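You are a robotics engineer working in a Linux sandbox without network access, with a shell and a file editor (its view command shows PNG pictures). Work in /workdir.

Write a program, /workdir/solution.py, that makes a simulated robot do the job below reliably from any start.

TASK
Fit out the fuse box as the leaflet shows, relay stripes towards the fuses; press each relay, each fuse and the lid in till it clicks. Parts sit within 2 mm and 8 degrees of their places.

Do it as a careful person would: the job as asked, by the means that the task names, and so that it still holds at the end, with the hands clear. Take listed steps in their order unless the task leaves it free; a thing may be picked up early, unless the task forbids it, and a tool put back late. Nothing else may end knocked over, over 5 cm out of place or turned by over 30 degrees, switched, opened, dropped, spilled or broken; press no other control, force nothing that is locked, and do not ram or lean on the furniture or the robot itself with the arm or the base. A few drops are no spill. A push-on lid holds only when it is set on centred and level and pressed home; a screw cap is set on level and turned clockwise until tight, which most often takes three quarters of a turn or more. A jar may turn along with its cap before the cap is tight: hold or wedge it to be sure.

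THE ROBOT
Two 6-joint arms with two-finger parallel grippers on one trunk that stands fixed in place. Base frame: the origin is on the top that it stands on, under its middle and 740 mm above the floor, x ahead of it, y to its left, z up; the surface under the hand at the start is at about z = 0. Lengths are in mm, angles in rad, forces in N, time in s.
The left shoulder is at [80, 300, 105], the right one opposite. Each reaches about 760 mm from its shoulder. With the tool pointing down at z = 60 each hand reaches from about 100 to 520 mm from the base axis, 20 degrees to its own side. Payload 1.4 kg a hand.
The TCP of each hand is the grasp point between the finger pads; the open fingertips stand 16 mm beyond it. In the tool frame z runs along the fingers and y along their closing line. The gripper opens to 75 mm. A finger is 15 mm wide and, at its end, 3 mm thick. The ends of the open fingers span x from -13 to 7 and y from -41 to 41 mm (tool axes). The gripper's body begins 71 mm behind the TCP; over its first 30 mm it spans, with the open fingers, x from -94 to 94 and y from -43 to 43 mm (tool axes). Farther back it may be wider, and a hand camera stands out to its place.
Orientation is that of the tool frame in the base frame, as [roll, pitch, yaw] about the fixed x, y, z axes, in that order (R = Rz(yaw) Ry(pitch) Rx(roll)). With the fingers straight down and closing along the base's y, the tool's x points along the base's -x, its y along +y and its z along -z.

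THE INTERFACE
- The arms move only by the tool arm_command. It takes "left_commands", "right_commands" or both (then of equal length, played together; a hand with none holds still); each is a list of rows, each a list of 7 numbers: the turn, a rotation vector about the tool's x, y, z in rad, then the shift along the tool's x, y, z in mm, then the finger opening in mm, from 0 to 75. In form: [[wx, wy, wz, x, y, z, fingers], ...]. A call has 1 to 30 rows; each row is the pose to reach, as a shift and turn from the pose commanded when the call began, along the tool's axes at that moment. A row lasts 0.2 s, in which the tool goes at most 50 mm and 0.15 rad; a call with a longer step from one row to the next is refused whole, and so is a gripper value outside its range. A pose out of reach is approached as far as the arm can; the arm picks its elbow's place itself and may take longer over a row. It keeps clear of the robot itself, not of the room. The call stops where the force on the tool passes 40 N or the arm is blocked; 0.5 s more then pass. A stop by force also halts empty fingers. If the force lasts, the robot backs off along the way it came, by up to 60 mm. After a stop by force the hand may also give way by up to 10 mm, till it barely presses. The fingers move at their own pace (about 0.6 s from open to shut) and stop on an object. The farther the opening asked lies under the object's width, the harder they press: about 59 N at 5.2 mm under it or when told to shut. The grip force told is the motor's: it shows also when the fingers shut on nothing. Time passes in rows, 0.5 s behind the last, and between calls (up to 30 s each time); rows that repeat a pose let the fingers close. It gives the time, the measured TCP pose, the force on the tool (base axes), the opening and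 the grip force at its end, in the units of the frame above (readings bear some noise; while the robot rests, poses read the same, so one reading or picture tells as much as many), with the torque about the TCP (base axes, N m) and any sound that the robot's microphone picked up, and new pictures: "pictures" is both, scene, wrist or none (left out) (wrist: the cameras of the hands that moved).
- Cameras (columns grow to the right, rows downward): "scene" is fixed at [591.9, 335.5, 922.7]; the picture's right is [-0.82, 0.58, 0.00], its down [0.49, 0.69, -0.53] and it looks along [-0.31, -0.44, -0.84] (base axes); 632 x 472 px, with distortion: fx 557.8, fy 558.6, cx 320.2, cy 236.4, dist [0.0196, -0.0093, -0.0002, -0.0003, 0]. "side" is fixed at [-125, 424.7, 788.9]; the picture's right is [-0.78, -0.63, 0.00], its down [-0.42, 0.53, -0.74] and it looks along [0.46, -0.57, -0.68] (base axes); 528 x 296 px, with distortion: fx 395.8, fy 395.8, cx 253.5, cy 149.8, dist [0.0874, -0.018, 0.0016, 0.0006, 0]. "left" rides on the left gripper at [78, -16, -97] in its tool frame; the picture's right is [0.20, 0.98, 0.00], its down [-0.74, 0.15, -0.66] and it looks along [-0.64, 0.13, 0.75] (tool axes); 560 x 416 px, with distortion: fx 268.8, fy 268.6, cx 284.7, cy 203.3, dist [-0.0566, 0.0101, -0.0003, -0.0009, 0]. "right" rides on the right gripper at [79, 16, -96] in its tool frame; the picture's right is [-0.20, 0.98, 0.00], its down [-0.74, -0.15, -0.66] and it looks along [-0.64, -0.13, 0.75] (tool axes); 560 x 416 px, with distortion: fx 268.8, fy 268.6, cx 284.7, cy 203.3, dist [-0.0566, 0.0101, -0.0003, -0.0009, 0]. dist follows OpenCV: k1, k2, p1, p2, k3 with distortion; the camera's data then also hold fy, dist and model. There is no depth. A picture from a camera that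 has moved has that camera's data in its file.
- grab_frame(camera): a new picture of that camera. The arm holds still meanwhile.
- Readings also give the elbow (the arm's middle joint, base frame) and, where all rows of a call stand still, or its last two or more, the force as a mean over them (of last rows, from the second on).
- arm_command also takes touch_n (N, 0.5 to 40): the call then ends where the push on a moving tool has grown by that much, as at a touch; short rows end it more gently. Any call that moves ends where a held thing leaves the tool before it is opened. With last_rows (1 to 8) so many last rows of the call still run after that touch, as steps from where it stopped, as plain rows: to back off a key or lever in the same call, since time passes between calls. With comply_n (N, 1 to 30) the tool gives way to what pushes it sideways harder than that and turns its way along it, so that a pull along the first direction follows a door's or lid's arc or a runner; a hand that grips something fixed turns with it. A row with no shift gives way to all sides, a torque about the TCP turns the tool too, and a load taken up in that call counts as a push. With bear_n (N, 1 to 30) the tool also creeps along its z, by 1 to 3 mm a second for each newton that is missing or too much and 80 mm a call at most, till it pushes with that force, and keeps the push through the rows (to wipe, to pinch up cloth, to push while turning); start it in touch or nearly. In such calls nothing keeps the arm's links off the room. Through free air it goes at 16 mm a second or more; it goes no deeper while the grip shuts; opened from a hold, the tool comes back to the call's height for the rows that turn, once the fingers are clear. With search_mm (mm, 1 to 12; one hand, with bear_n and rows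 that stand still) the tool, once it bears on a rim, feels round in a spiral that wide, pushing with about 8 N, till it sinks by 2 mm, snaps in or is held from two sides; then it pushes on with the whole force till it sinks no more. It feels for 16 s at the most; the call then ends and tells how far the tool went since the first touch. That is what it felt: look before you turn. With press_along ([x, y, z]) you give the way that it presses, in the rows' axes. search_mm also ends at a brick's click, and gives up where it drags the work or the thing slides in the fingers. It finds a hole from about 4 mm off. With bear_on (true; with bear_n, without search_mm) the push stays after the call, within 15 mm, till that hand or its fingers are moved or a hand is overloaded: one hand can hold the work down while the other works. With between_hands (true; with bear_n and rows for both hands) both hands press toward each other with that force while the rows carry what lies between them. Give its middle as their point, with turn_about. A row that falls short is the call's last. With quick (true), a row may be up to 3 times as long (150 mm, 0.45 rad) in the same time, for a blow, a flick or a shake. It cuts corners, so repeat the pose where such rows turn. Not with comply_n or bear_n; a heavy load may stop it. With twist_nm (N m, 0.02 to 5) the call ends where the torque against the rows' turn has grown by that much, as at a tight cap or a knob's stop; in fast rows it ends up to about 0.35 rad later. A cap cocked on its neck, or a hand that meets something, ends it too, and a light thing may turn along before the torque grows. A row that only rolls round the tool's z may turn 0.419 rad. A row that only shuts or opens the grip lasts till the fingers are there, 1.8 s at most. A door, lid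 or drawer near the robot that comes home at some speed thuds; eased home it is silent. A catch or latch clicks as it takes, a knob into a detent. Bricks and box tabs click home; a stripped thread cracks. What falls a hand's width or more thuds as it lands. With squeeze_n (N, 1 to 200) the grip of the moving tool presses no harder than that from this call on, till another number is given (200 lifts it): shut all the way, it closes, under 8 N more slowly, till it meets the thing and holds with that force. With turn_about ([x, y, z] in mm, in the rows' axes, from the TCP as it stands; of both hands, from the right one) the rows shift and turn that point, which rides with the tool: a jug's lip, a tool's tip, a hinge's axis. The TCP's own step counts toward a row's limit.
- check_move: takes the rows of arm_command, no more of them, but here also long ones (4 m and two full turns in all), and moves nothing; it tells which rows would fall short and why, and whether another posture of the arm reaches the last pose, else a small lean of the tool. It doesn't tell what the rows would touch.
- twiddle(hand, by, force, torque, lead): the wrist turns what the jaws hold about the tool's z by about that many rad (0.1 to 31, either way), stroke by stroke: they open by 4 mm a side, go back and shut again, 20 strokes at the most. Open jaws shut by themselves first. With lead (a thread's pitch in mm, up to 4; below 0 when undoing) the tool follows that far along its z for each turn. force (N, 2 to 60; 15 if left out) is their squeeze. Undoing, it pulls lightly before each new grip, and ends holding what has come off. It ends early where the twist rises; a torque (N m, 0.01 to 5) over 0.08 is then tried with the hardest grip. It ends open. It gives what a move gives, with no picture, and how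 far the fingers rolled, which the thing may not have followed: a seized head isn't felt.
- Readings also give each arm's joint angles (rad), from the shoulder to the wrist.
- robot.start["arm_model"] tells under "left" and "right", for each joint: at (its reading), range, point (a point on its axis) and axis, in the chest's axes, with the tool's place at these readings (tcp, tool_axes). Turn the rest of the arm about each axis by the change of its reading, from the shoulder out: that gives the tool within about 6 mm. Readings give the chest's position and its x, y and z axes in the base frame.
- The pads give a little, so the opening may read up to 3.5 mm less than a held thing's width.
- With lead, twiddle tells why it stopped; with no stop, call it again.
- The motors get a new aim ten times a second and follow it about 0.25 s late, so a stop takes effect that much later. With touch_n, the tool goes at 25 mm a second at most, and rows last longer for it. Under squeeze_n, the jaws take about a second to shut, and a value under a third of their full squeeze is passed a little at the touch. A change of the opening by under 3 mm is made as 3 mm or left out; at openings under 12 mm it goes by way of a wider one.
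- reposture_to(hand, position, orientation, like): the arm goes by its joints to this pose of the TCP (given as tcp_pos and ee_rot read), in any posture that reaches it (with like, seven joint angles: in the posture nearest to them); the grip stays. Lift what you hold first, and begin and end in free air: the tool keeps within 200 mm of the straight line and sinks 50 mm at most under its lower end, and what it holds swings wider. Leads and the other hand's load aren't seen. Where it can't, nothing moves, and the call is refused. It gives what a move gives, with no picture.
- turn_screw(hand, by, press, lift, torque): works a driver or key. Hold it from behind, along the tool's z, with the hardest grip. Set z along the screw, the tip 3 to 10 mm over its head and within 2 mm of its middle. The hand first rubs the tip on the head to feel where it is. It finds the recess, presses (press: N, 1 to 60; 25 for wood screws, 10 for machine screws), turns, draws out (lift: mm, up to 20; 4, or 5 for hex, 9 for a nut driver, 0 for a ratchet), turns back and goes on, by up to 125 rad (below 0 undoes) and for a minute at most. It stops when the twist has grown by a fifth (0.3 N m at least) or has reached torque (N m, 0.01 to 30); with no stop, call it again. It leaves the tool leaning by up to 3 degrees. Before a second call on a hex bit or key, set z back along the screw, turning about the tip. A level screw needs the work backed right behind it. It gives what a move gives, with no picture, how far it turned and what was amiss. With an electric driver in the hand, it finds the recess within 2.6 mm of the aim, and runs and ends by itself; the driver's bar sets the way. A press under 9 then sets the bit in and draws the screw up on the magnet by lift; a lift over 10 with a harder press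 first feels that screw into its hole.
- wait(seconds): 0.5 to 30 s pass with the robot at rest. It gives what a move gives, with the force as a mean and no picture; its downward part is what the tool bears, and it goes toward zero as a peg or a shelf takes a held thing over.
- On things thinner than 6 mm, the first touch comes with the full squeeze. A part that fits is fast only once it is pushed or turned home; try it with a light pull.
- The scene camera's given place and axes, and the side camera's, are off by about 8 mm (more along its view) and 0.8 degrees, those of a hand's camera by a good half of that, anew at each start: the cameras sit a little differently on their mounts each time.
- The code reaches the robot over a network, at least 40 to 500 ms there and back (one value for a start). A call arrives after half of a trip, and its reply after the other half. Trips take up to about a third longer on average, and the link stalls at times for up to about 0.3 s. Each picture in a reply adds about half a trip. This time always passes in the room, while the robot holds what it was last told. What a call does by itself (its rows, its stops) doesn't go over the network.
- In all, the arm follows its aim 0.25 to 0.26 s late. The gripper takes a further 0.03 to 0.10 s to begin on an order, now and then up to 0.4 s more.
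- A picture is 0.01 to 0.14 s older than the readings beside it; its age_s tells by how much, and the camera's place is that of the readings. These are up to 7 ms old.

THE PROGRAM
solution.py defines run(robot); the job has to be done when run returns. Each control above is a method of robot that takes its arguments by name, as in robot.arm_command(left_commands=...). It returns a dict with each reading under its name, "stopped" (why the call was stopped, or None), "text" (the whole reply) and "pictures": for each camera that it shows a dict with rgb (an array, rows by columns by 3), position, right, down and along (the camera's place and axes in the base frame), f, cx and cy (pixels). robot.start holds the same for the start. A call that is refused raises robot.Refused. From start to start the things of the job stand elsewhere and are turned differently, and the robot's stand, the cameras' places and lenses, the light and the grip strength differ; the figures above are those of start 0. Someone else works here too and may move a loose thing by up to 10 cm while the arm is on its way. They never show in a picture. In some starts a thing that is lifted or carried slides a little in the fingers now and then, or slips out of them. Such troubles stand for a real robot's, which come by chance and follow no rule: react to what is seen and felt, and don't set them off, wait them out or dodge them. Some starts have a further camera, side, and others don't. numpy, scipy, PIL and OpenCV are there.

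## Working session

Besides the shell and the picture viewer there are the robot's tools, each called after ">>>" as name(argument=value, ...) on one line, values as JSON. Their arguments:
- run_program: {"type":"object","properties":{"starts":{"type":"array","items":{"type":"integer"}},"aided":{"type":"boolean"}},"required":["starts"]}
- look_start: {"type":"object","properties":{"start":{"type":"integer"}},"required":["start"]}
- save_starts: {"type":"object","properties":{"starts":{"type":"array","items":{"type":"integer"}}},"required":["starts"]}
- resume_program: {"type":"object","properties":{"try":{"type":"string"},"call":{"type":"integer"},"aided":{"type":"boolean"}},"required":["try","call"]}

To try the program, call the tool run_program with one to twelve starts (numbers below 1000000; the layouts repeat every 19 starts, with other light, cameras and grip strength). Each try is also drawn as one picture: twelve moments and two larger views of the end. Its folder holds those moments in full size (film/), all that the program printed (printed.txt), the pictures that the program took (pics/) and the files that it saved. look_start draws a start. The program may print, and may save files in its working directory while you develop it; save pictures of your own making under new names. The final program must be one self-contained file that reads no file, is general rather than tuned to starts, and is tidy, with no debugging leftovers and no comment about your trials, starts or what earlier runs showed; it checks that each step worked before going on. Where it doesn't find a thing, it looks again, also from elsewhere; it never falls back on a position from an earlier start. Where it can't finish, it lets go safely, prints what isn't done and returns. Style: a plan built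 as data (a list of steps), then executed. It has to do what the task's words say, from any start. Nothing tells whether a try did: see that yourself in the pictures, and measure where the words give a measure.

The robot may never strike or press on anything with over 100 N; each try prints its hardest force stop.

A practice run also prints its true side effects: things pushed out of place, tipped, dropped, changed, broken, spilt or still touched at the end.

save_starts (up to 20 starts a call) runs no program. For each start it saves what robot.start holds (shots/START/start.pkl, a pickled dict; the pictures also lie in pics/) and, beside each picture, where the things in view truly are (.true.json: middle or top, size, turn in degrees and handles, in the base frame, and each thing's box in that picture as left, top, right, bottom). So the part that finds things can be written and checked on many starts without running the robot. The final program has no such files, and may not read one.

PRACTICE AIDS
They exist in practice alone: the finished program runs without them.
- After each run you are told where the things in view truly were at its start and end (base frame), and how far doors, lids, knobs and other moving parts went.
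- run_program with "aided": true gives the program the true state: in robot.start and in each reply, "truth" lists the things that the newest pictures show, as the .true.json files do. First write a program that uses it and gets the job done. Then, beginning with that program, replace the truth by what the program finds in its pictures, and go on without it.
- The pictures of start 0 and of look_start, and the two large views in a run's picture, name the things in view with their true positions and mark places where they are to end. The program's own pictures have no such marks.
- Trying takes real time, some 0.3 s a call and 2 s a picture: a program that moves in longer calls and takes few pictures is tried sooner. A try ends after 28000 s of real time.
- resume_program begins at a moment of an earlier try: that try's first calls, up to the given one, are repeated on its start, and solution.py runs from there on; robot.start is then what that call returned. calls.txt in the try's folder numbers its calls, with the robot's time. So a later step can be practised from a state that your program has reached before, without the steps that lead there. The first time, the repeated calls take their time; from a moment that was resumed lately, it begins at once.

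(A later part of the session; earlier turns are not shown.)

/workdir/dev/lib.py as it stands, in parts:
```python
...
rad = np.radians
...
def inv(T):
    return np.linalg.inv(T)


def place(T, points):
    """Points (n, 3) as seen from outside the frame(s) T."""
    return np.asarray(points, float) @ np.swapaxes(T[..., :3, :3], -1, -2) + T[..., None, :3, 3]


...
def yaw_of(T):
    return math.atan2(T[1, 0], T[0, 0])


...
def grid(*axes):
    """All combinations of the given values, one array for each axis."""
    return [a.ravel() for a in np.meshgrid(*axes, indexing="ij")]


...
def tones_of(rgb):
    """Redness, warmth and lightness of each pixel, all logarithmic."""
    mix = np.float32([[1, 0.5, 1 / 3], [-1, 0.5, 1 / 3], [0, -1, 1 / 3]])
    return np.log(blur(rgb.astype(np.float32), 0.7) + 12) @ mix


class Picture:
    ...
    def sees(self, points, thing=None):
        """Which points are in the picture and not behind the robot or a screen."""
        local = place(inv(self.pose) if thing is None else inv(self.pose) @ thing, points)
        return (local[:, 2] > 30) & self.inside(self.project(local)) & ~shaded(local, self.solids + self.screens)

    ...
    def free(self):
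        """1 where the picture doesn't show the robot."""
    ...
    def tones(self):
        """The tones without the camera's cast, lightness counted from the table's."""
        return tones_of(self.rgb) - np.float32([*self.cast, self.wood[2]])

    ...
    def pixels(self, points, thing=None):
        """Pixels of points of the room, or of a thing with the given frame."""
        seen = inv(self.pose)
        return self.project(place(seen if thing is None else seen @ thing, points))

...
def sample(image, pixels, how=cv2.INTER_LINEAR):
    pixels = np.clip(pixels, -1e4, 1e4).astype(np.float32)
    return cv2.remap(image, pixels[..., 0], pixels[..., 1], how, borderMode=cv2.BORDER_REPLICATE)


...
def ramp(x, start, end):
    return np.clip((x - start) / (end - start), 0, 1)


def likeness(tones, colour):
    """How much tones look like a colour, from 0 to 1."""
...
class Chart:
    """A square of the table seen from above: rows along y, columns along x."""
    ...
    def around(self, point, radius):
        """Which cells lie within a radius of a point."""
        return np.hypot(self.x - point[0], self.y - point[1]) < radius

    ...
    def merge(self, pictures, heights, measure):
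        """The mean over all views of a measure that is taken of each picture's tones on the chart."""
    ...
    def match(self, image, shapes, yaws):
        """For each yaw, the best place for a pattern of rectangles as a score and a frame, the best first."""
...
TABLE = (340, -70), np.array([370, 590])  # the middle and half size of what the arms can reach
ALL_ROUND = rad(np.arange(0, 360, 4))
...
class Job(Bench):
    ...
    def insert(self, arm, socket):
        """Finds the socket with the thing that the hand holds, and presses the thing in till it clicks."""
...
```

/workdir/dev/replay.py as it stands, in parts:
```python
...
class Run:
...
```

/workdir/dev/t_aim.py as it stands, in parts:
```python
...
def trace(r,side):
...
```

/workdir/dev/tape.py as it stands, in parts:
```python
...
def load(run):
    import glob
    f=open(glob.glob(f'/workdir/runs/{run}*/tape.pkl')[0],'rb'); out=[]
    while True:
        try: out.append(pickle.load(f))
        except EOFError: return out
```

```bash
cd /workdir; cat > dev/t_lid5.py <<'E'
import sys,pickle; sys.path.insert(0,'/workdir/dev')
from lib import *
np.set_printoptions(precision=2,suppress=True,linewidth=200)
from multiprocessing import Pool
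D=pickle.load(open('/tmp/lidcharts.pkl','rb'))
chart=Chart(*TABLE,2.5)
def one(k):
    fn,true,room,M=D[k]; M=M.astype(np.float32); er=cv2.erode(np.float32(room),np.ones((25,25)))
    near=chart.around(true,60); res=[]
    for ch in (0,1,2):
        for mask in (near,~near):
            s,T=chart.match(M[...,ch]*er*mask,[(0,0,22,50,-0.35),(0,0,7,35,1)],ALL_ROUND[:45])[0]; res.append(s)
            if ch==2: 
                loc=abs(place(inv(T),np.stack([chart.x,chart.y,0*chart.x],-1))); ok=M[...,5]>.9
                inner=(loc[...,0]<55)&(loc[...,1]<125)&~((loc[...,0]<18)&(loc[...,1]<46))&ok; outer=(loc[...,0]<95)&(loc[...,1]<170)&~((loc[...,0]<68)&(loc[...,1]<143))&ok
                res+=[np.median(M[...,3][inner]),np.median(M[...,3][outer]),np.median(M[...,4][inner])-np.median(M[...,4][outer])]
                if mask is not near: res+=list(T[:2,3])
    return fn.split('/')[-3]+' '+fn.split('/')[-1][:4],np.array(res)
with Pool(2) as p: R=p.map(one,range(len(D)))
print('old true,false | dark true,false | black true, w in, w out, dl | black false, w in, w out, dl, where')
for n,r in R:
    if r[0]<0.35 or r[1]>0.15 or r[4]<0.5 or r[8]>0.3: print(n,r)
A=np.array([r for n,r in R]); print(np.nanpercentile(A,[0,2,10,50,90,98,100],axis=0))
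E
time OMP_NUM_THREADS=1 python3 dev/t_lid5.py 2>&1 | grep -v Warn
```

```text
old true,false | dark true,false | black true, w in, w out, dl | black false, w in, w out, dl, where
033_start30 0095 [  0.52   0.07   0.64   0.56   0.46   0.12   0.38  -0.16   0.08   0.3    0.32  -0.03 141.25 226.25]
033_start32 0711 [  0.62   0.22   0.7    0.54   0.69   0.11   0.37  -0.06   0.27   0.3    0.31  -0.04 233.75 -53.75]
033_start37 0844 [  0.03   0.02   0.83   0.2    0.84   0.29   0.54  -0.11   0.03   0.41   0.39   0.06 141.25 198.75]
034_start39 0092 [  0.57   0.06   0.74   0.38   0.41   0.13   0.37  -0.09   0.09   0.35   0.36  -0.01 141.25 201.25]
034_start44 0623 [   0.78    0.18    0.87    0.57    0.71    0.1     0.38    0.02    0.27    0.29    0.26   -0.05  178.75 -208.75]
034_start47 0746 [  0.53   0.16   0.8    0.7    0.81   0.14   0.4   -0.16   0.13   0.35   0.34  -0.16 278.75   6.25]
035_start39 0359 [  0.56   0.06   0.75   0.35   0.47   0.12   0.37  -0.07   0.06   0.34   0.37   0.   203.75 143.75]
035_start42 0097 [   0.56    0.17    0.83    0.39    0.65    0.13    0.4    -0.02    0.25    0.25    0.18   -0.06  268.75 -298.75]
035_start42 0965 [  0.55   0.17   0.85   0.37   0.83   0.14   0.36  -0.07   0.28   0.34   0.33  -0.05 206.25 -46.25]
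035_start46 0089 [  0.28   0.09   0.85   0.36   0.8    0.2    0.43  -0.17   0.11   0.37   0.35   0.02 478.75 -61.25]
035_start46 0264 [  0.27   0.05   0.76   0.4    0.69   0.2    0.42  -0.18   0.08   0.33   0.18  -0.09 451.25 -26.25]
035_start46 0399 [  0.29   0.09   0.75   0.39   0.67   0.2    0.42  -0.18   0.08   0.36   0.33  -0.04 273.75  -1.25]
035_start60 0096 [  0.3    0.05   0.84   0.64   0.83   0.19   0.41  -0.21   0.08   0.35   0.32   0.09 206.25 -88.75]
035_start60 0275 [  0.32   0.05   0.74   0.44   0.69   0.18   0.42  -0.15   0.07   0.27   0.08  -0.08 468.75  53.75]
035_start60 0342 [  0.31   0.1    0.85   0.7    0.8    0.19   0.41  -0.15   0.09   0.28   0.32  -0.15 211.25 -33.75]
037_start103 0090 [  0.47   0.06   0.68   0.46   0.38   0.13   0.4   -0.12   0.1    0.32   0.32  -0.01 141.25 216.25]
037_start106 0098 [   0.6     0.17    0.75    0.28    0.71    0.11    0.34   -0.13    0.03    0.32    0.32   -0.07  286.25 -496.25]
037_start46 0086 [  0.27   0.1    0.63   0.78   0.42   0.19   0.41  -0.19   0.06   0.35   0.35   0.03 256.25   1.25]
037_start46 0336 [  0.38   0.17   0.72   0.35   0.69   0.2    0.42  -0.19   0.16   0.33   0.33  -0.08 276.25   1.25]
037_start46 0602 [  0.32   0.17   0.92   0.62   0.9    0.2    0.43  -0.15   0.25   0.35   0.34  -0.06 253.75   3.75]
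037_start60 0100 [   0.35    0.04    0.87    0.7     0.84    0.18    0.42   -0.18    0.02    0.35    0.35    0.04  228.75 -403.75]
037_start60 0992 [  0.32   0.04   0.73   0.51   0.68   0.18   0.39  -0.13   0.04   0.32   0.33  -0.09 208.75  58.75]
038_start190 0095 [   0.6     0.04    0.74    0.34    0.46    0.12    0.35   -0.14    0.12    0.38    0.28   -0.08  413.75 -148.75]
038_start191 0171 [  0.38   0.23   0.67   0.51   0.54   0.15   0.41   0.07   0.16   0.35   0.34   0.09 301.25 -21.25]
038_start192 0163 [   0.52    0.06    0.57    0.38    0.48    0.09    0.35    0.04    0.1     0.82    0.74    0.01  143.75 -656.25]
038_start193 0170 [   0.52    0.18    0.83    0.45    0.67    0.15    0.38   -0.08    0.05    0.37    0.36   -0.02  208.75 -368.75]
038_start194 0152 [  0.01   0.1    0.01   0.27   0.01   0.14   0.17   0.03   0.16   0.32   0.32   0.   156.25 233.75]
038_start194 0198 [  0.03   0.08   0.03   0.54   0.03   0.05   0.08  -0.01   0.12   0.34   0.36   0.04 163.75 246.25]
038_start197 0169 [  0.01   0.07   0.03   0.73   0.02   0.08   0.36  -0.11   0.03   0.37   0.35   0.13 153.75  33.75]
038_start197 0222 [   0.01    0.06    0.02    0.74    0.      0.09    0.37   -0.07    0.07    0.36    0.35   -0.05  221.25 -618.75]
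039_start112 0086 [  0.15   0.07   0.93   0.57   0.91   0.26   0.49  -0.07   0.07   0.34   0.33   0.02 191.25 108.75]
039_start112 0655 [   0.18    0.16    0.9     0.65    0.9     0.24    0.51   -0.11    0.18    0.42    0.37    0.06  156.25 -246.25]
039_start112 0747 [   0.21    0.03    0.94    0.42    0.92    0.24    0.5    -0.23    0.05    0.38    0.42   -0.11  138.75 -408.75]
039_start114 0234 [   0.32    0.09    0.39    0.31    0.34    0.13    0.39   -0.17    0.08    0.1     0.08    0.08  436.25 -123.75]
039_start115 0339 [   0.48    0.1     0.72    0.39    0.49    0.14    0.36   -0.08    0.18    0.33    0.31   -0.01  166.25 -133.75]
039_start116 0085 [   0.34    0.05    0.92    0.59    0.92    0.19    0.41   -0.16    0.04    0.39    0.19    0.05  316.25 -163.75]
040_start112 0089 [  0.16   0.08   0.92   0.63   0.92   0.27   0.52  -0.13   0.12   0.33   0.34   0.01 196.25 106.25]
040_start112 0884 [  0.16   0.15   0.88   0.65   0.87   0.25   0.51  -0.     0.22   0.35   0.34   0.05 278.75 -16.25]
040_start112 0949 [  0.15   0.11   0.93   0.45   0.9    0.25   0.5   -0.04   0.07   0.38   0.34   0.11 306.25  -1.25]
040_start127 0643 [   0.5     0.17    0.72    0.73    0.61    0.14    0.39   -0.14    0.3     0.33    0.34    0.04  231.25 -111.25]
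[[   0.01    0.02    0.01    0.17    0.      0.05    0.08   -0.29    0.02    0.03    0.04   -0.23  128.75 -656.25]
 [   0.03    0.04    0.06    0.22    0.05    0.09    0.33   -0.25    0.02    0.24    0.08   -0.17  136.25 -653.15]
 [   0.31    0.05    0.66    0.29    0.53    0.11    0.36   -0.22    0.04    0.29    0.2    -0.09  141.25 -406.75]
 [   0.55    0.08    0.81    0.43    0.75    0.13    0.39   -0.15    0.1     0.34    0.32   -0.    206.25  -83.75]
 [   0.68    0.14    0.92    0.7     0.9     0.19    0.42   -0.05    0.19    0.38    0.36    0.09  375.25  213.75]
 [   0.76    0.18    0.93    0.78    0.93    0.25    0.51    0.02    0.27    0.82    0.74    0.17  450.45  240.85]
 [   0.8     0.23    0.95    0.86    0.95    0.29    0.54    0.07    0.3     0.87    0.87    0.21  631.25  246.25]]
real	2m30.432s
user	4m48.767s
sys	0m0.874s
```

```bash
cd /workdir; cat > dev/t_leaf2.py <<'E'
import sys,pickle,glob,time,os; sys.path.insert(0,'/workdir/dev')
from lib import *
import wrap
from multiprocessing import Pool
np.set_printoptions(precision=2,suppress=True,linewidth=200)
def one(a):
    fn,true=a
    pics,corner,found,holder,box,truth=pickle.load(open(fn,'rb'))
    chart = Chart(*TABLE, 3)
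    image = chart.merge(pics, 0, lambda tones: likeness(tones, "metal") * ramp(tones[..., 2], -0.6, -0.1))[..., 0]
    score, T = chart.match(image, [(6, 0, 24, 240, -1), (15, 0, 15, 210, 1)], rad(np.arange(-30, 31, 1.5)))[0]
    return fn.split('/')[-3],fn.split('/')[-1][:4],score,np.r_[T[:2,3],np.degrees(yaw_of(T))],None if holder is None else np.r_[holder[:2,3],np.degrees(yaw_of(holder))]
if __name__=='__main__':
    L=[l for l in pickle.load(open('/tmp/lidsets.pkl','rb')) if l[0].split('/')[-3]>'035']
    with Pool(2) as p: R=p.map(one,L)
    first={}
    for r,c,s,T,H in R:
        f=first.setdefault(r,(T,H))
        if s<0.7 or abs(T[0]-f[0][0])>12 or abs(T[1]-f[0][1])>25 or H is None or abs(H-f[1])[:2].max()>4: print(r,c,'%.2f'%s,T,f[0],H,f[1])
    print(np.percentile([r[2] for r in R],[0,5,20,50,100]))
E
time OMP_NUM_THREADS=1 python3 dev/t_leaf2.py
```

```text
039_start112 0086 0.69 [538.5 -88.5   0. ] [538.5 -88.5   0. ] [354.5 190.5   0. ] [354.5 190.5   0. ]
039_start112 0655 0.66 [538.5 -91.5   1.5] [538.5 -88.5   0. ] [354.5 189.5   0. ] [354.5 190.5   0. ]
039_start112 0747 0.64 [535.5 -88.5   0. ] [538.5 -88.5   0. ] [354.5 190.5   0. ] [354.5 190.5   0. ]
039_start112 0803 0.66 [532.5 -91.5   0. ] [538.5 -88.5   0. ] [354.5 189.5   0. ] [354.5 190.5   0. ]
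040_start112 0089 0.66 [535.5 -88.5   0. ] [535.5 -88.5   0. ] [354.5 189.5   0. ] [354.5 189.5   0. ]
040_start112 0949 0.58 [-25.5 289.5  -4.5] [535.5 -88.5   0. ] [354.5 190.5  -0.5] [354.5 189.5   0. ]
[0.58 0.7  0.84 0.91 0.98]
real	1m26.574s
user	2m47.744s
sys	0m2.160s
```

```bash
cd /workdir; python3 - <<'E'
import json,glob,numpy as np
seen={}
for f in sorted(glob.glob('shots/*/pics/*scene*.true.json')):
    s=int(f.split('/')[1]); d=json.load(open(f)); T=d if isinstance(d,list) else d.get('things',d)
    for t in T:
        if 'leaflet' in t['name']: seen[s%19]=(t.get('centre'),t.get('yaw'))
print(sorted(seen.items()))
E
cat > dev/t_clip.py <<'E'
import sys,pickle,glob,time,os; sys.path.insert(0,'/workdir/dev')
from lib import *
import wrap
from multiprocessing import Pool
np.set_printoptions(precision=2,suppress=True,linewidth=200)
def one(a):
    fn,true=a
    pics,corner,found,holder,box,truth=pickle.load(open(fn,'rb')); out=[]
    for hand in ('left','right'):
        rows=[]
        for p in pics:
            if p.hand!=hand: continue
            fr=p.free[::3,::3]>0; t=tones_of(p.rgb)[::3,::3][fr]; rgb=p.rgb[::3,::3][fr]
            w=(abs(t-[0.22,0.45,5])<[0.22,0.35,1.1]).all(1); ok=w&(rgb[:,0]<245)
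            pts=np.stack(grid(np.linspace(-120,120,20),[-3,3,-52,52],[0]),-1); s=p.sees(pts,box)
            b=np.median(sample(tones_of(p.rgb),p.pixels(pts[s],box)[None])[0],0) if s.sum()>30 else np.full(3,np.nan)
            if ok.sum()>200: rows.append(np.r_[1-ok.sum()/w.sum(),np.median(t[w],0),np.median(t[ok],0)[:2],b[:2]])
        out.append(np.nanmedian(rows,0))
    return fn.split('/')[-3],out
if __name__=='__main__':
    L={}
    for l in pickle.load(open('/tmp/lidsets.pkl','rb')):
        if l[0].split('/')[-3]>'033': L.setdefault(l[0].split('/')[-3][4:],l)
    with Pool(2) as p: R=p.map(one,list(L.values()))
    print('clipped, wood rwl, unclipped rw, box rw | wood-box')
    for r,o in sorted(R,key=lambda r:-(r[1][1][2]-r[1][1][7])): print(r,o[1],o[1][1:3]-o[1][6:8],o[0][1:3]-o[0][6:8])
E
time OMP_NUM_THREADS=1 python3 dev/t_clip.py 2>&1 | grep -v -i warn | awk 'NR<10 || NR>50 || NR%5==0'
```

```text
[(5, ([563.0, -148.0, 133.0], -85.0))]
clipped, wood rwl, unclipped rw, box rw | wood-box
033_start35 [ 0.    0.13  0.33  4.89  0.13  0.33 -0.01 -0.02] [0.14 0.35] [0.14 0.34]
035_start49 [ 0.03  0.08  0.27  5.14  0.08  0.27 -0.05 -0.07] [0.13 0.34] [0.13 0.34]
034_start43 [ 0.    0.13  0.32  4.82  0.13  0.32  0.   -0.02] [0.13 0.33] [0.11 0.31]
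039_start118 [ 0.    0.11  0.32  4.8   0.11  0.32 -0.01 -0.01] [0.12 0.33] [0.1 0.3]
033_start30 [ 0.    0.12  0.28  4.86  0.12  0.28 -0.01 -0.05] [0.13 0.33] [0.13 0.33]
040_start120 [0.   0.14 0.33 4.81 0.14 0.33 0.   0.  ] [0.13 0.33] [0.12 0.32]
035_start50 [ 0.    0.13  0.28  5.01  0.13  0.28  0.01 -0.05] [0.12 0.33] [0.12 0.32]
038_start195 [0.   0.14 0.35 4.74 0.14 0.35 0.01 0.02] [0.13 0.33] [0.12 0.3 ]
040_start128 [ 0.    0.14  0.3   4.89  0.14  0.3   0.02 -0.03] [0.12 0.33] [0.12 0.32]
037_start104 [ 0.    0.13  0.3   4.83  0.13  0.3   0.   -0.02] [0.13 0.32] [0.12 0.31]
037_start107 [0.   0.15 0.36 4.96 0.15 0.36 0.03 0.05] [0.12 0.31] [0.15 0.36]
040_start124 [0.02 0.2  0.46 4.83 0.2  0.47 0.08 0.15] [0.11 0.31] [0.11 0.32]
034_start38 [0.   0.17 0.36 4.93 0.17 0.36 0.05 0.06] [0.12 0.31] [0.12 0.32]
038_start204 [0.   0.16 0.35 4.8  0.16 0.35 0.05 0.05] [0.11 0.3 ] [0.13 0.34]
040_start130 [0.   0.14 0.3  4.92 0.14 0.3  0.02 0.  ] [0.12 0.3 ] [0.12 0.3 ]
038_start197 [0.02 0.17 0.43 4.8  0.17 0.43 0.05 0.13] [0.12 0.29] [0.13 0.34]
038_start190 [0.   0.16 0.36 4.84 0.16 0.36 0.05 0.08] [0.11 0.28] [0.12 0.31]
035_start60 [0.   0.12 0.34 5.09 0.12 0.34 0.02 0.06] [0.11 0.28] [0.1  0.29]
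035_start48 [ 0.    0.12  0.27  5.01  0.12  0.27  0.   -0.01] [0.11 0.28] [0.13 0.32]
039_start109 [0.   0.14 0.33 4.96 0.14 0.33 0.03 0.05] [0.11 0.28] [0.11 0.3 ]
040_start131 [0.   0.12 0.34 5.03 0.12 0.34 0.   0.06] [0.11 0.28] [0.11 0.3 ]
039_start115 [0.09 0.15 0.33 5.09 0.15 0.34 0.04 0.05] [0.1  0.28] [0.11 0.3 ]
034_start45 [0.   0.21 0.38 4.8  0.21 0.38 0.1  0.11] [0.11 0.28] [0.13 0.32]
039_start116 [0.06 0.18 0.37 5.11 0.18 0.37 0.08 0.09] [0.1  0.27] [0.12 0.32]
039_start111 [0.   0.13 0.31 4.93 0.13 0.31 0.02 0.04] [0.1  0.27] [0.11 0.3 ]
039_start119 [0.   0.2  0.38 4.85 0.2  0.38 0.1  0.12] [0.1  0.26] [0.12 0.32]
033_start37 [0.04 0.18 0.38 5.   0.19 0.38 0.08 0.12] [0.1  0.25] [0.12 0.31]
035_start46 [0.01 0.16 0.37 4.99 0.16 0.38 0.06 0.12] [0.09 0.25] [0.1  0.28]
034_start41 [0.   0.13 0.34 4.98 0.13 0.34 0.03 0.08] [0.1  0.25] [0.12 0.31]
038_start191 [0.   0.2  0.4  4.77 0.2  0.4  0.13 0.16] [0.08 0.24] [0.11 0.28]
039_start112 [0.18 0.14 0.32 5.09 0.16 0.34 0.1  0.13] [0.04 0.19] [0.08 0.27]
real	0m39.048s
user	1m10.699s
sys	0m4.963s
```

```bash
cd /workdir; python3 - <<'E'
import pickle,glob,numpy as np,sys
sys.path.insert(0,'dev'); import wrap,lib
seen={}
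for R in sorted(glob.glob('runs/03[3-9]_start*')+glob.glob('runs/040_start*')):
    S=sorted(glob.glob(R+'/d/*state1.pkl'))
    if not S: continue
    j=pickle.load(open(S[0],'rb'))[2]
    seen[int(R.split('start')[1])%19]=None if j.leaflet is None else np.r_[j.leaflet[:2,3],np.degrees(lib.yaw_of(j.leaflet)),j.holder[:2,3],j.box[:2,3]].round().astype(int).tolist()
for k in sorted(seen): print(k,seen[k])
E
cat dev/t_aim.py
```

```text
0 [526, -190, 0, 356, 92, 311, -189]
1 [532, -160, 0, 354, 142, 356, -124]
2 [536, -50, 0, 354, 238, 329, -58]
3 [536, -38, 0, 354, 240, 310, -41]
4 [520, -86, 2, 354, 192, 310, -90]
5 [466, -158, 4, 304, 90, 214, -205]
6 [484, -88, 0, 306, 190, 226, -87]
7 [536, -142, 0, 354, 140, 280, -140]
8 [526, -134, 2, 354, 140, 272, -107]
9 [526, -128, 0, 356, 140, 317, -101]
10 [536, -166, 2, 354, 140, 310, -141]
11 [532, -158, 0, 356, 142, 309, -113]
12 [536, -142, 0, 354, 140, 288, -167]
13 [526, -110, 0, 354, 190, 341, -75]
14 [532, -152, 2, 344, 138, 336, -155]
15 [536, -140, 0, 354, 142, 281, -97]
16 [460, -50, 0, 304, 238, 260, -41]
17 [536, -92, 0, 354, 190, 347, -121]
18 [536, -40, 0, 354, 240, 270, -60]
import sys; sys.path.insert(0,'/workdir/dev')
from replay import *
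np.set_printoptions(precision=3,suppress=True,linewidth=220)
def trace(r,side):
    aim=None; S={'left':-1,'right':1}[side]
    for c,(n,name,kw,res) in r.tape.items():
        if name=='reposture_to' and kw['hand']==side:
            aim=shift(*kw['position']); aim[:3,:3]=Rotation.from_euler('xyz',kw['orientation']).as_matrix(); continue
        rows=kw.get(side+'_commands') if name=='arm_command' else None
        if not rows or aim is None or side+'_tcp_pos' not in res: continue
        path=aim@np.array([frame(x[:6]) for x in rows]); aim=path[-1]
        T=shift(*res[side+'_tcp_pos']); T[:3,:3]=Rotation.from_euler('xyz',res[side+'_ee_rot']).as_matrix()
        Q=inverse(S,path)
        yield c,len(rows),inverse(S,T)-Q[-1],(T-aim)[:3,3],Q,res,rows
        if res['stopped'] or any('out of reach' in k for k in res): aim=None
if __name__=='__main__':
    r=Run(sys.argv[1])
    for c,n,dq,dp,Q,res,rows in trace(r,sys.argv[2]):
        if int(sys.argv[3])<=c<=int(sys.argv[4]): print(c,n,dq,dp.round(1),'slack %.3f'%np.min(slack(Q)),Q[-1].round(2),[k for k in res if not k.startswith(('left_','right_','chest')) and k not in('time','text','stopped','truth','heard')])
```

```bash
cd /workdir; cat > dev/t_aim2.py <<'E'
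import sys; sys.path.insert(0,'/workdir/dev')
from t_aim import *
from multiprocessing import Pool
def one(name):
    r=Run(name); out=[]
    for side in ('left','right'):
        L=list(trace(r,side))
        for k,(c,n,dq,dp,Q,res,rows) in enumerate(L):
            if n>=13 and abs(Q[-12:]-Q[-1]).max()<0.006 and abs(Q[-12]-Q[-1]).max()>0.002 and not res['stopped']:
                prev=r.tape.get(c-1)
                if prev and prev[1]=='grab_frame': out.append((name,side,c,np.linalg.norm(dp),np.linalg.norm(dp[:2]),rows[-1][6]==0,abs(dq).max()))
    return out
if __name__=='__main__':
    names=[R.split('/')[-1] for R in sorted(glob.glob('/workdir/runs/03[79]_start*')+glob.glob('/workdir/runs/040_start*'))]
    with Pool(2) as p: A=sum(p.map(one,names),[])
    for side in ('left','right'):
      for held in (False,True):
        B=[a for a in A if a[1]==side and a[5]==held]
        if B: print(side,held,len(B),np.percentile([a[3] for a in B],[50,90,97,99,100]),np.percentile([a[4] for a in B],[50,90,97,99,100]))
    for a in sorted(A,key=lambda a:-a[4])[:25]: print(a[:3],'%.1f %.1f'%a[3:5],a[5],'%.3f'%a[6])
E
time OMP_NUM_THREADS=1 python3 dev/t_aim2.py; python3 dev/t_aim.py 040_start130 left 440 470; grep -n "^ 45[0-9] " runs/040_start130/log.txt | cut -c1-170
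```

```text
left False 720 [ 0.875  1.617  2.585  3.484 15.677] [ 0.638  1.247  1.896  2.748 14.012]
left True 23 [1.162 1.823 2.09  2.205 2.262] [0.88  1.26  1.519 1.556 1.575]
right False 509 [0.927 1.664 2.168 2.655 3.564] [0.625 1.239 1.772 2.3   3.212]
right True 467 [1.018 2.317 4.788 5.219 7.141] [0.724 1.397 2.028 2.412 3.23 ]
('040_start130', 'left', 597) 15.7 14.0 False 0.030
('040_start130', 'left', 573) 15.5 13.9 False 0.030
('040_start130', 'left', 581) 15.3 13.9 False 0.031
('040_start130', 'left', 589) 15.1 13.4 False 0.029
('040_start130', 'left', 565) 15.0 13.2 False 0.029
('040_start130', 'left', 463) 3.7 3.5 False 0.023
('037_start103', 'right', 963) 4.8 3.2 True 0.009
('037_start43', 'right', 692) 3.2 3.2 False 0.011
('040_start130', 'left', 522) 3.5 3.1 False 0.023
('037_start43', 'right', 779) 3.0 3.0 False 0.011
('037_start46', 'right', 1162) 4.5 2.9 True 0.007
('037_start101', 'left', 687) 3.1 2.8 False 0.012
('037_start101', 'left', 623) 2.8 2.7 False 0.011
('037_start101', 'left', 669) 2.7 2.7 False 0.012
('037_start108', 'right', 1202) 6.0 2.6 True 0.010
('037_start101', 'left', 803) 2.6 2.6 False 0.014
('039_start117', 'right', 857) 6.1 2.6 True 0.010
('039_start115', 'right', 884) 2.6 2.6 False 0.004
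('037_start101', 'left', 805) 2.5 2.5 False 0.011
('037_start43', 'right', 1016) 2.8 2.5 False 0.013
('037_start101', 'left', 755) 2.5 2.5 False 0.010
('037_start49', 'right', 1019) 5.1 2.5 True 0.011
('037_start101', 'left', 621) 2.7 2.4 False 0.012
('037_start101', 'left', 823) 2.5 2.4 False 0.009
('037_start43', 'right', 576) 2.4 2.4 True 0.013
440 1 [-0.006 -0.003 -0.008  0.002  0.004 -0.006] [2.2 2.  1.8] slack 0.158 [0.1  0.23 1.81 1.38 1.39 0.65] ["left joints allow a turn about the tool's z of"]
443 19 [-0.001  0.007 -0.003  0.004  0.003  0.   ] [-0.2  0.7 -0.9] slack 0.165 [-0.02 -0.18  2.19  1.16  0.82 -1.53] ["left joints allow a turn about the tool's z of"]
445 14 [-0.    -0.002  0.003 -0.004 -0.001  0.005] [-0.3 -0.1 -0.2] slack 0.435 [-0.01 -0.16  2.27  1.04  0.82 -1.5 ] ["left joints allow a turn about the tool's z of"]
446 17 [ 0.003 -0.004  0.005 -0.008  0.001  0.009] [-0.2 -0.5 -0.5] slack 0.511 [-0.01 -0.12  2.35  0.93  0.82 -1.5 ] ["left joints allow a turn about the tool's z of"]
447 1 [ 0.001 -0.002  0.004 -0.006  0.     0.007] [-0.1 -0.1 -0.5] slack 0.557 [-0.01 -0.12  2.35  0.93  0.82 -1.5 ] ["left joints allow a turn about the tool's z of"]
448 6 [ 0.002  0.001  0.008 -0.011  0.001  0.009] [-0.1 -0.4 -2.1] slack 0.352 [-0.01 -0.19  2.16  1.18  0.82 -1.5 ] ["left joints allow a turn about the tool's z of"]
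451 12 [-0.003 -0.002 -0.002 -0.004 -0.003 -0.   ] [ 0.7 -1.4  0.8] slack 0.340 [ 1.17 -0.28  2.23  1.2   1.34 -1.41] ["left joints allow a turn about the tool's z of"]
452 7 [ 0.004 -0.001 -0.006  0.004 -0.001  0.002] [-0.6 -1.2  1.5] slack 0.356 [ 1.17 -0.23  2.39  0.98  1.34 -1.4 ] ["left joints allow a turn about the tool's z of"]
453 1 [ 0.001 -0.001 -0.001  0.    -0.003 -0.001] [-0.5 -0.8  0.5] slack 0.551 [ 1.17 -0.23  2.39  0.98  1.34 -1.4 ] ["left joints allow a turn about the tool's z of"]
454 5 [ 0.002  0.003  0.005 -0.005 -0.001 -0.002] [-0.6 -0.1 -1.8] slack 0.319 [ 1.17 -0.28  2.21  1.22  1.34 -1.41] ["left joints allow a turn about the tool's z of"]
456 13 [-0.028 -0.001 -0.015  0.014 -0.031  0.005] [0.4 2.  0. ] slack 0.268 [ 1.92 -0.38  2.58  1.01  2.04 -1.44] ["left joints allow a turn about the tool's z of"]
458 1 [-0.028 -0.001 -0.014  0.014 -0.031  0.005] [ 0.4  2.1 -0.1] slack 0.416 [ 1.92 -0.38  2.58  1.01  2.04 -1.44] ["left joints allow a turn about the tool's z of"]
461 12 [-0.029  0.011  0.004  0.009 -0.01  -0.001] [ 1.2  4.1 -1.8] slack 0.179 [ 0.89 -0.2   2.24  1.27  1.09 -1.88] ["left joints allow a turn about the tool's z of"]
463 14 [-0.023  0.013  0.001  0.01  -0.016  0.009] [-0.6  3.4 -1.4] slack 0.176 [ 0.89 -0.18  2.32  1.18  1.09 -1.88] ["left joints allow a turn about the tool's z of"]
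464 17 [-0.018 -0.002 -0.001  0.012 -0.015  0.018] [-0.6  2.4  1.6] slack 0.177 [ 0.89 -0.13  2.39  1.06  1.09 -1.88] ["left joints allow a turn about the tool's z of"]
465 1 [-0.021  0.001 -0.002  0.008 -0.015  0.009] [0.6 1.5 1.1] slack 0.182 [ 0.89 -0.13  2.39  1.06  1.09 -1.88] ["left joints allow a turn about the tool's z of"]
466 6 [-0.023  0.007  0.009  0.005 -0.015  0.011] [-0.8  3.9 -2.3] slack 0.179 [ 0.89 -0.21  2.21  1.32  1.09 -1.88] ["left joints allow a turn about the tool's z of"]
469 15 [-0.026 -0.001  0.027 -0.012 -0.001  0.007] [ 5.5 11.2 -7.6] slack 0.224 [ 0.66  0.5   1.61  0.39  0.71 -0.65] ["left joints allow a turn about the tool's z of"]
456: 454 1015.4      pick_out green
457: 454 1015.4        inspect <green [134.7 114.7   4.3] z[-0.9 -0.5  0. ] fit1.00>
458: 454 1015.4          park right
459: 454 1015.4          face left [134.7 114.7   4.3] (170 200 240) 20 ()
460: 457 1020.0          -> <green [137.  120.4   4.3] z[-0.9 -0.4  0. ] fit0.81>
461: 457 1020.0        -> <green [137.  120.4   4.3] z[-0.9 -0.4  0. ] fit0.81>
462: 457 1020.0      park right
463: 459 1022.5      pick <green [137.  120.4   4.3] z[-0.9 -0.4  0. ] fit0.81> <grip left w29 o43 ready1 s5.4>
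464: 459 1022.5        park right
real	0m4.297s
user	0m7.416s
sys	0m0.158s
```

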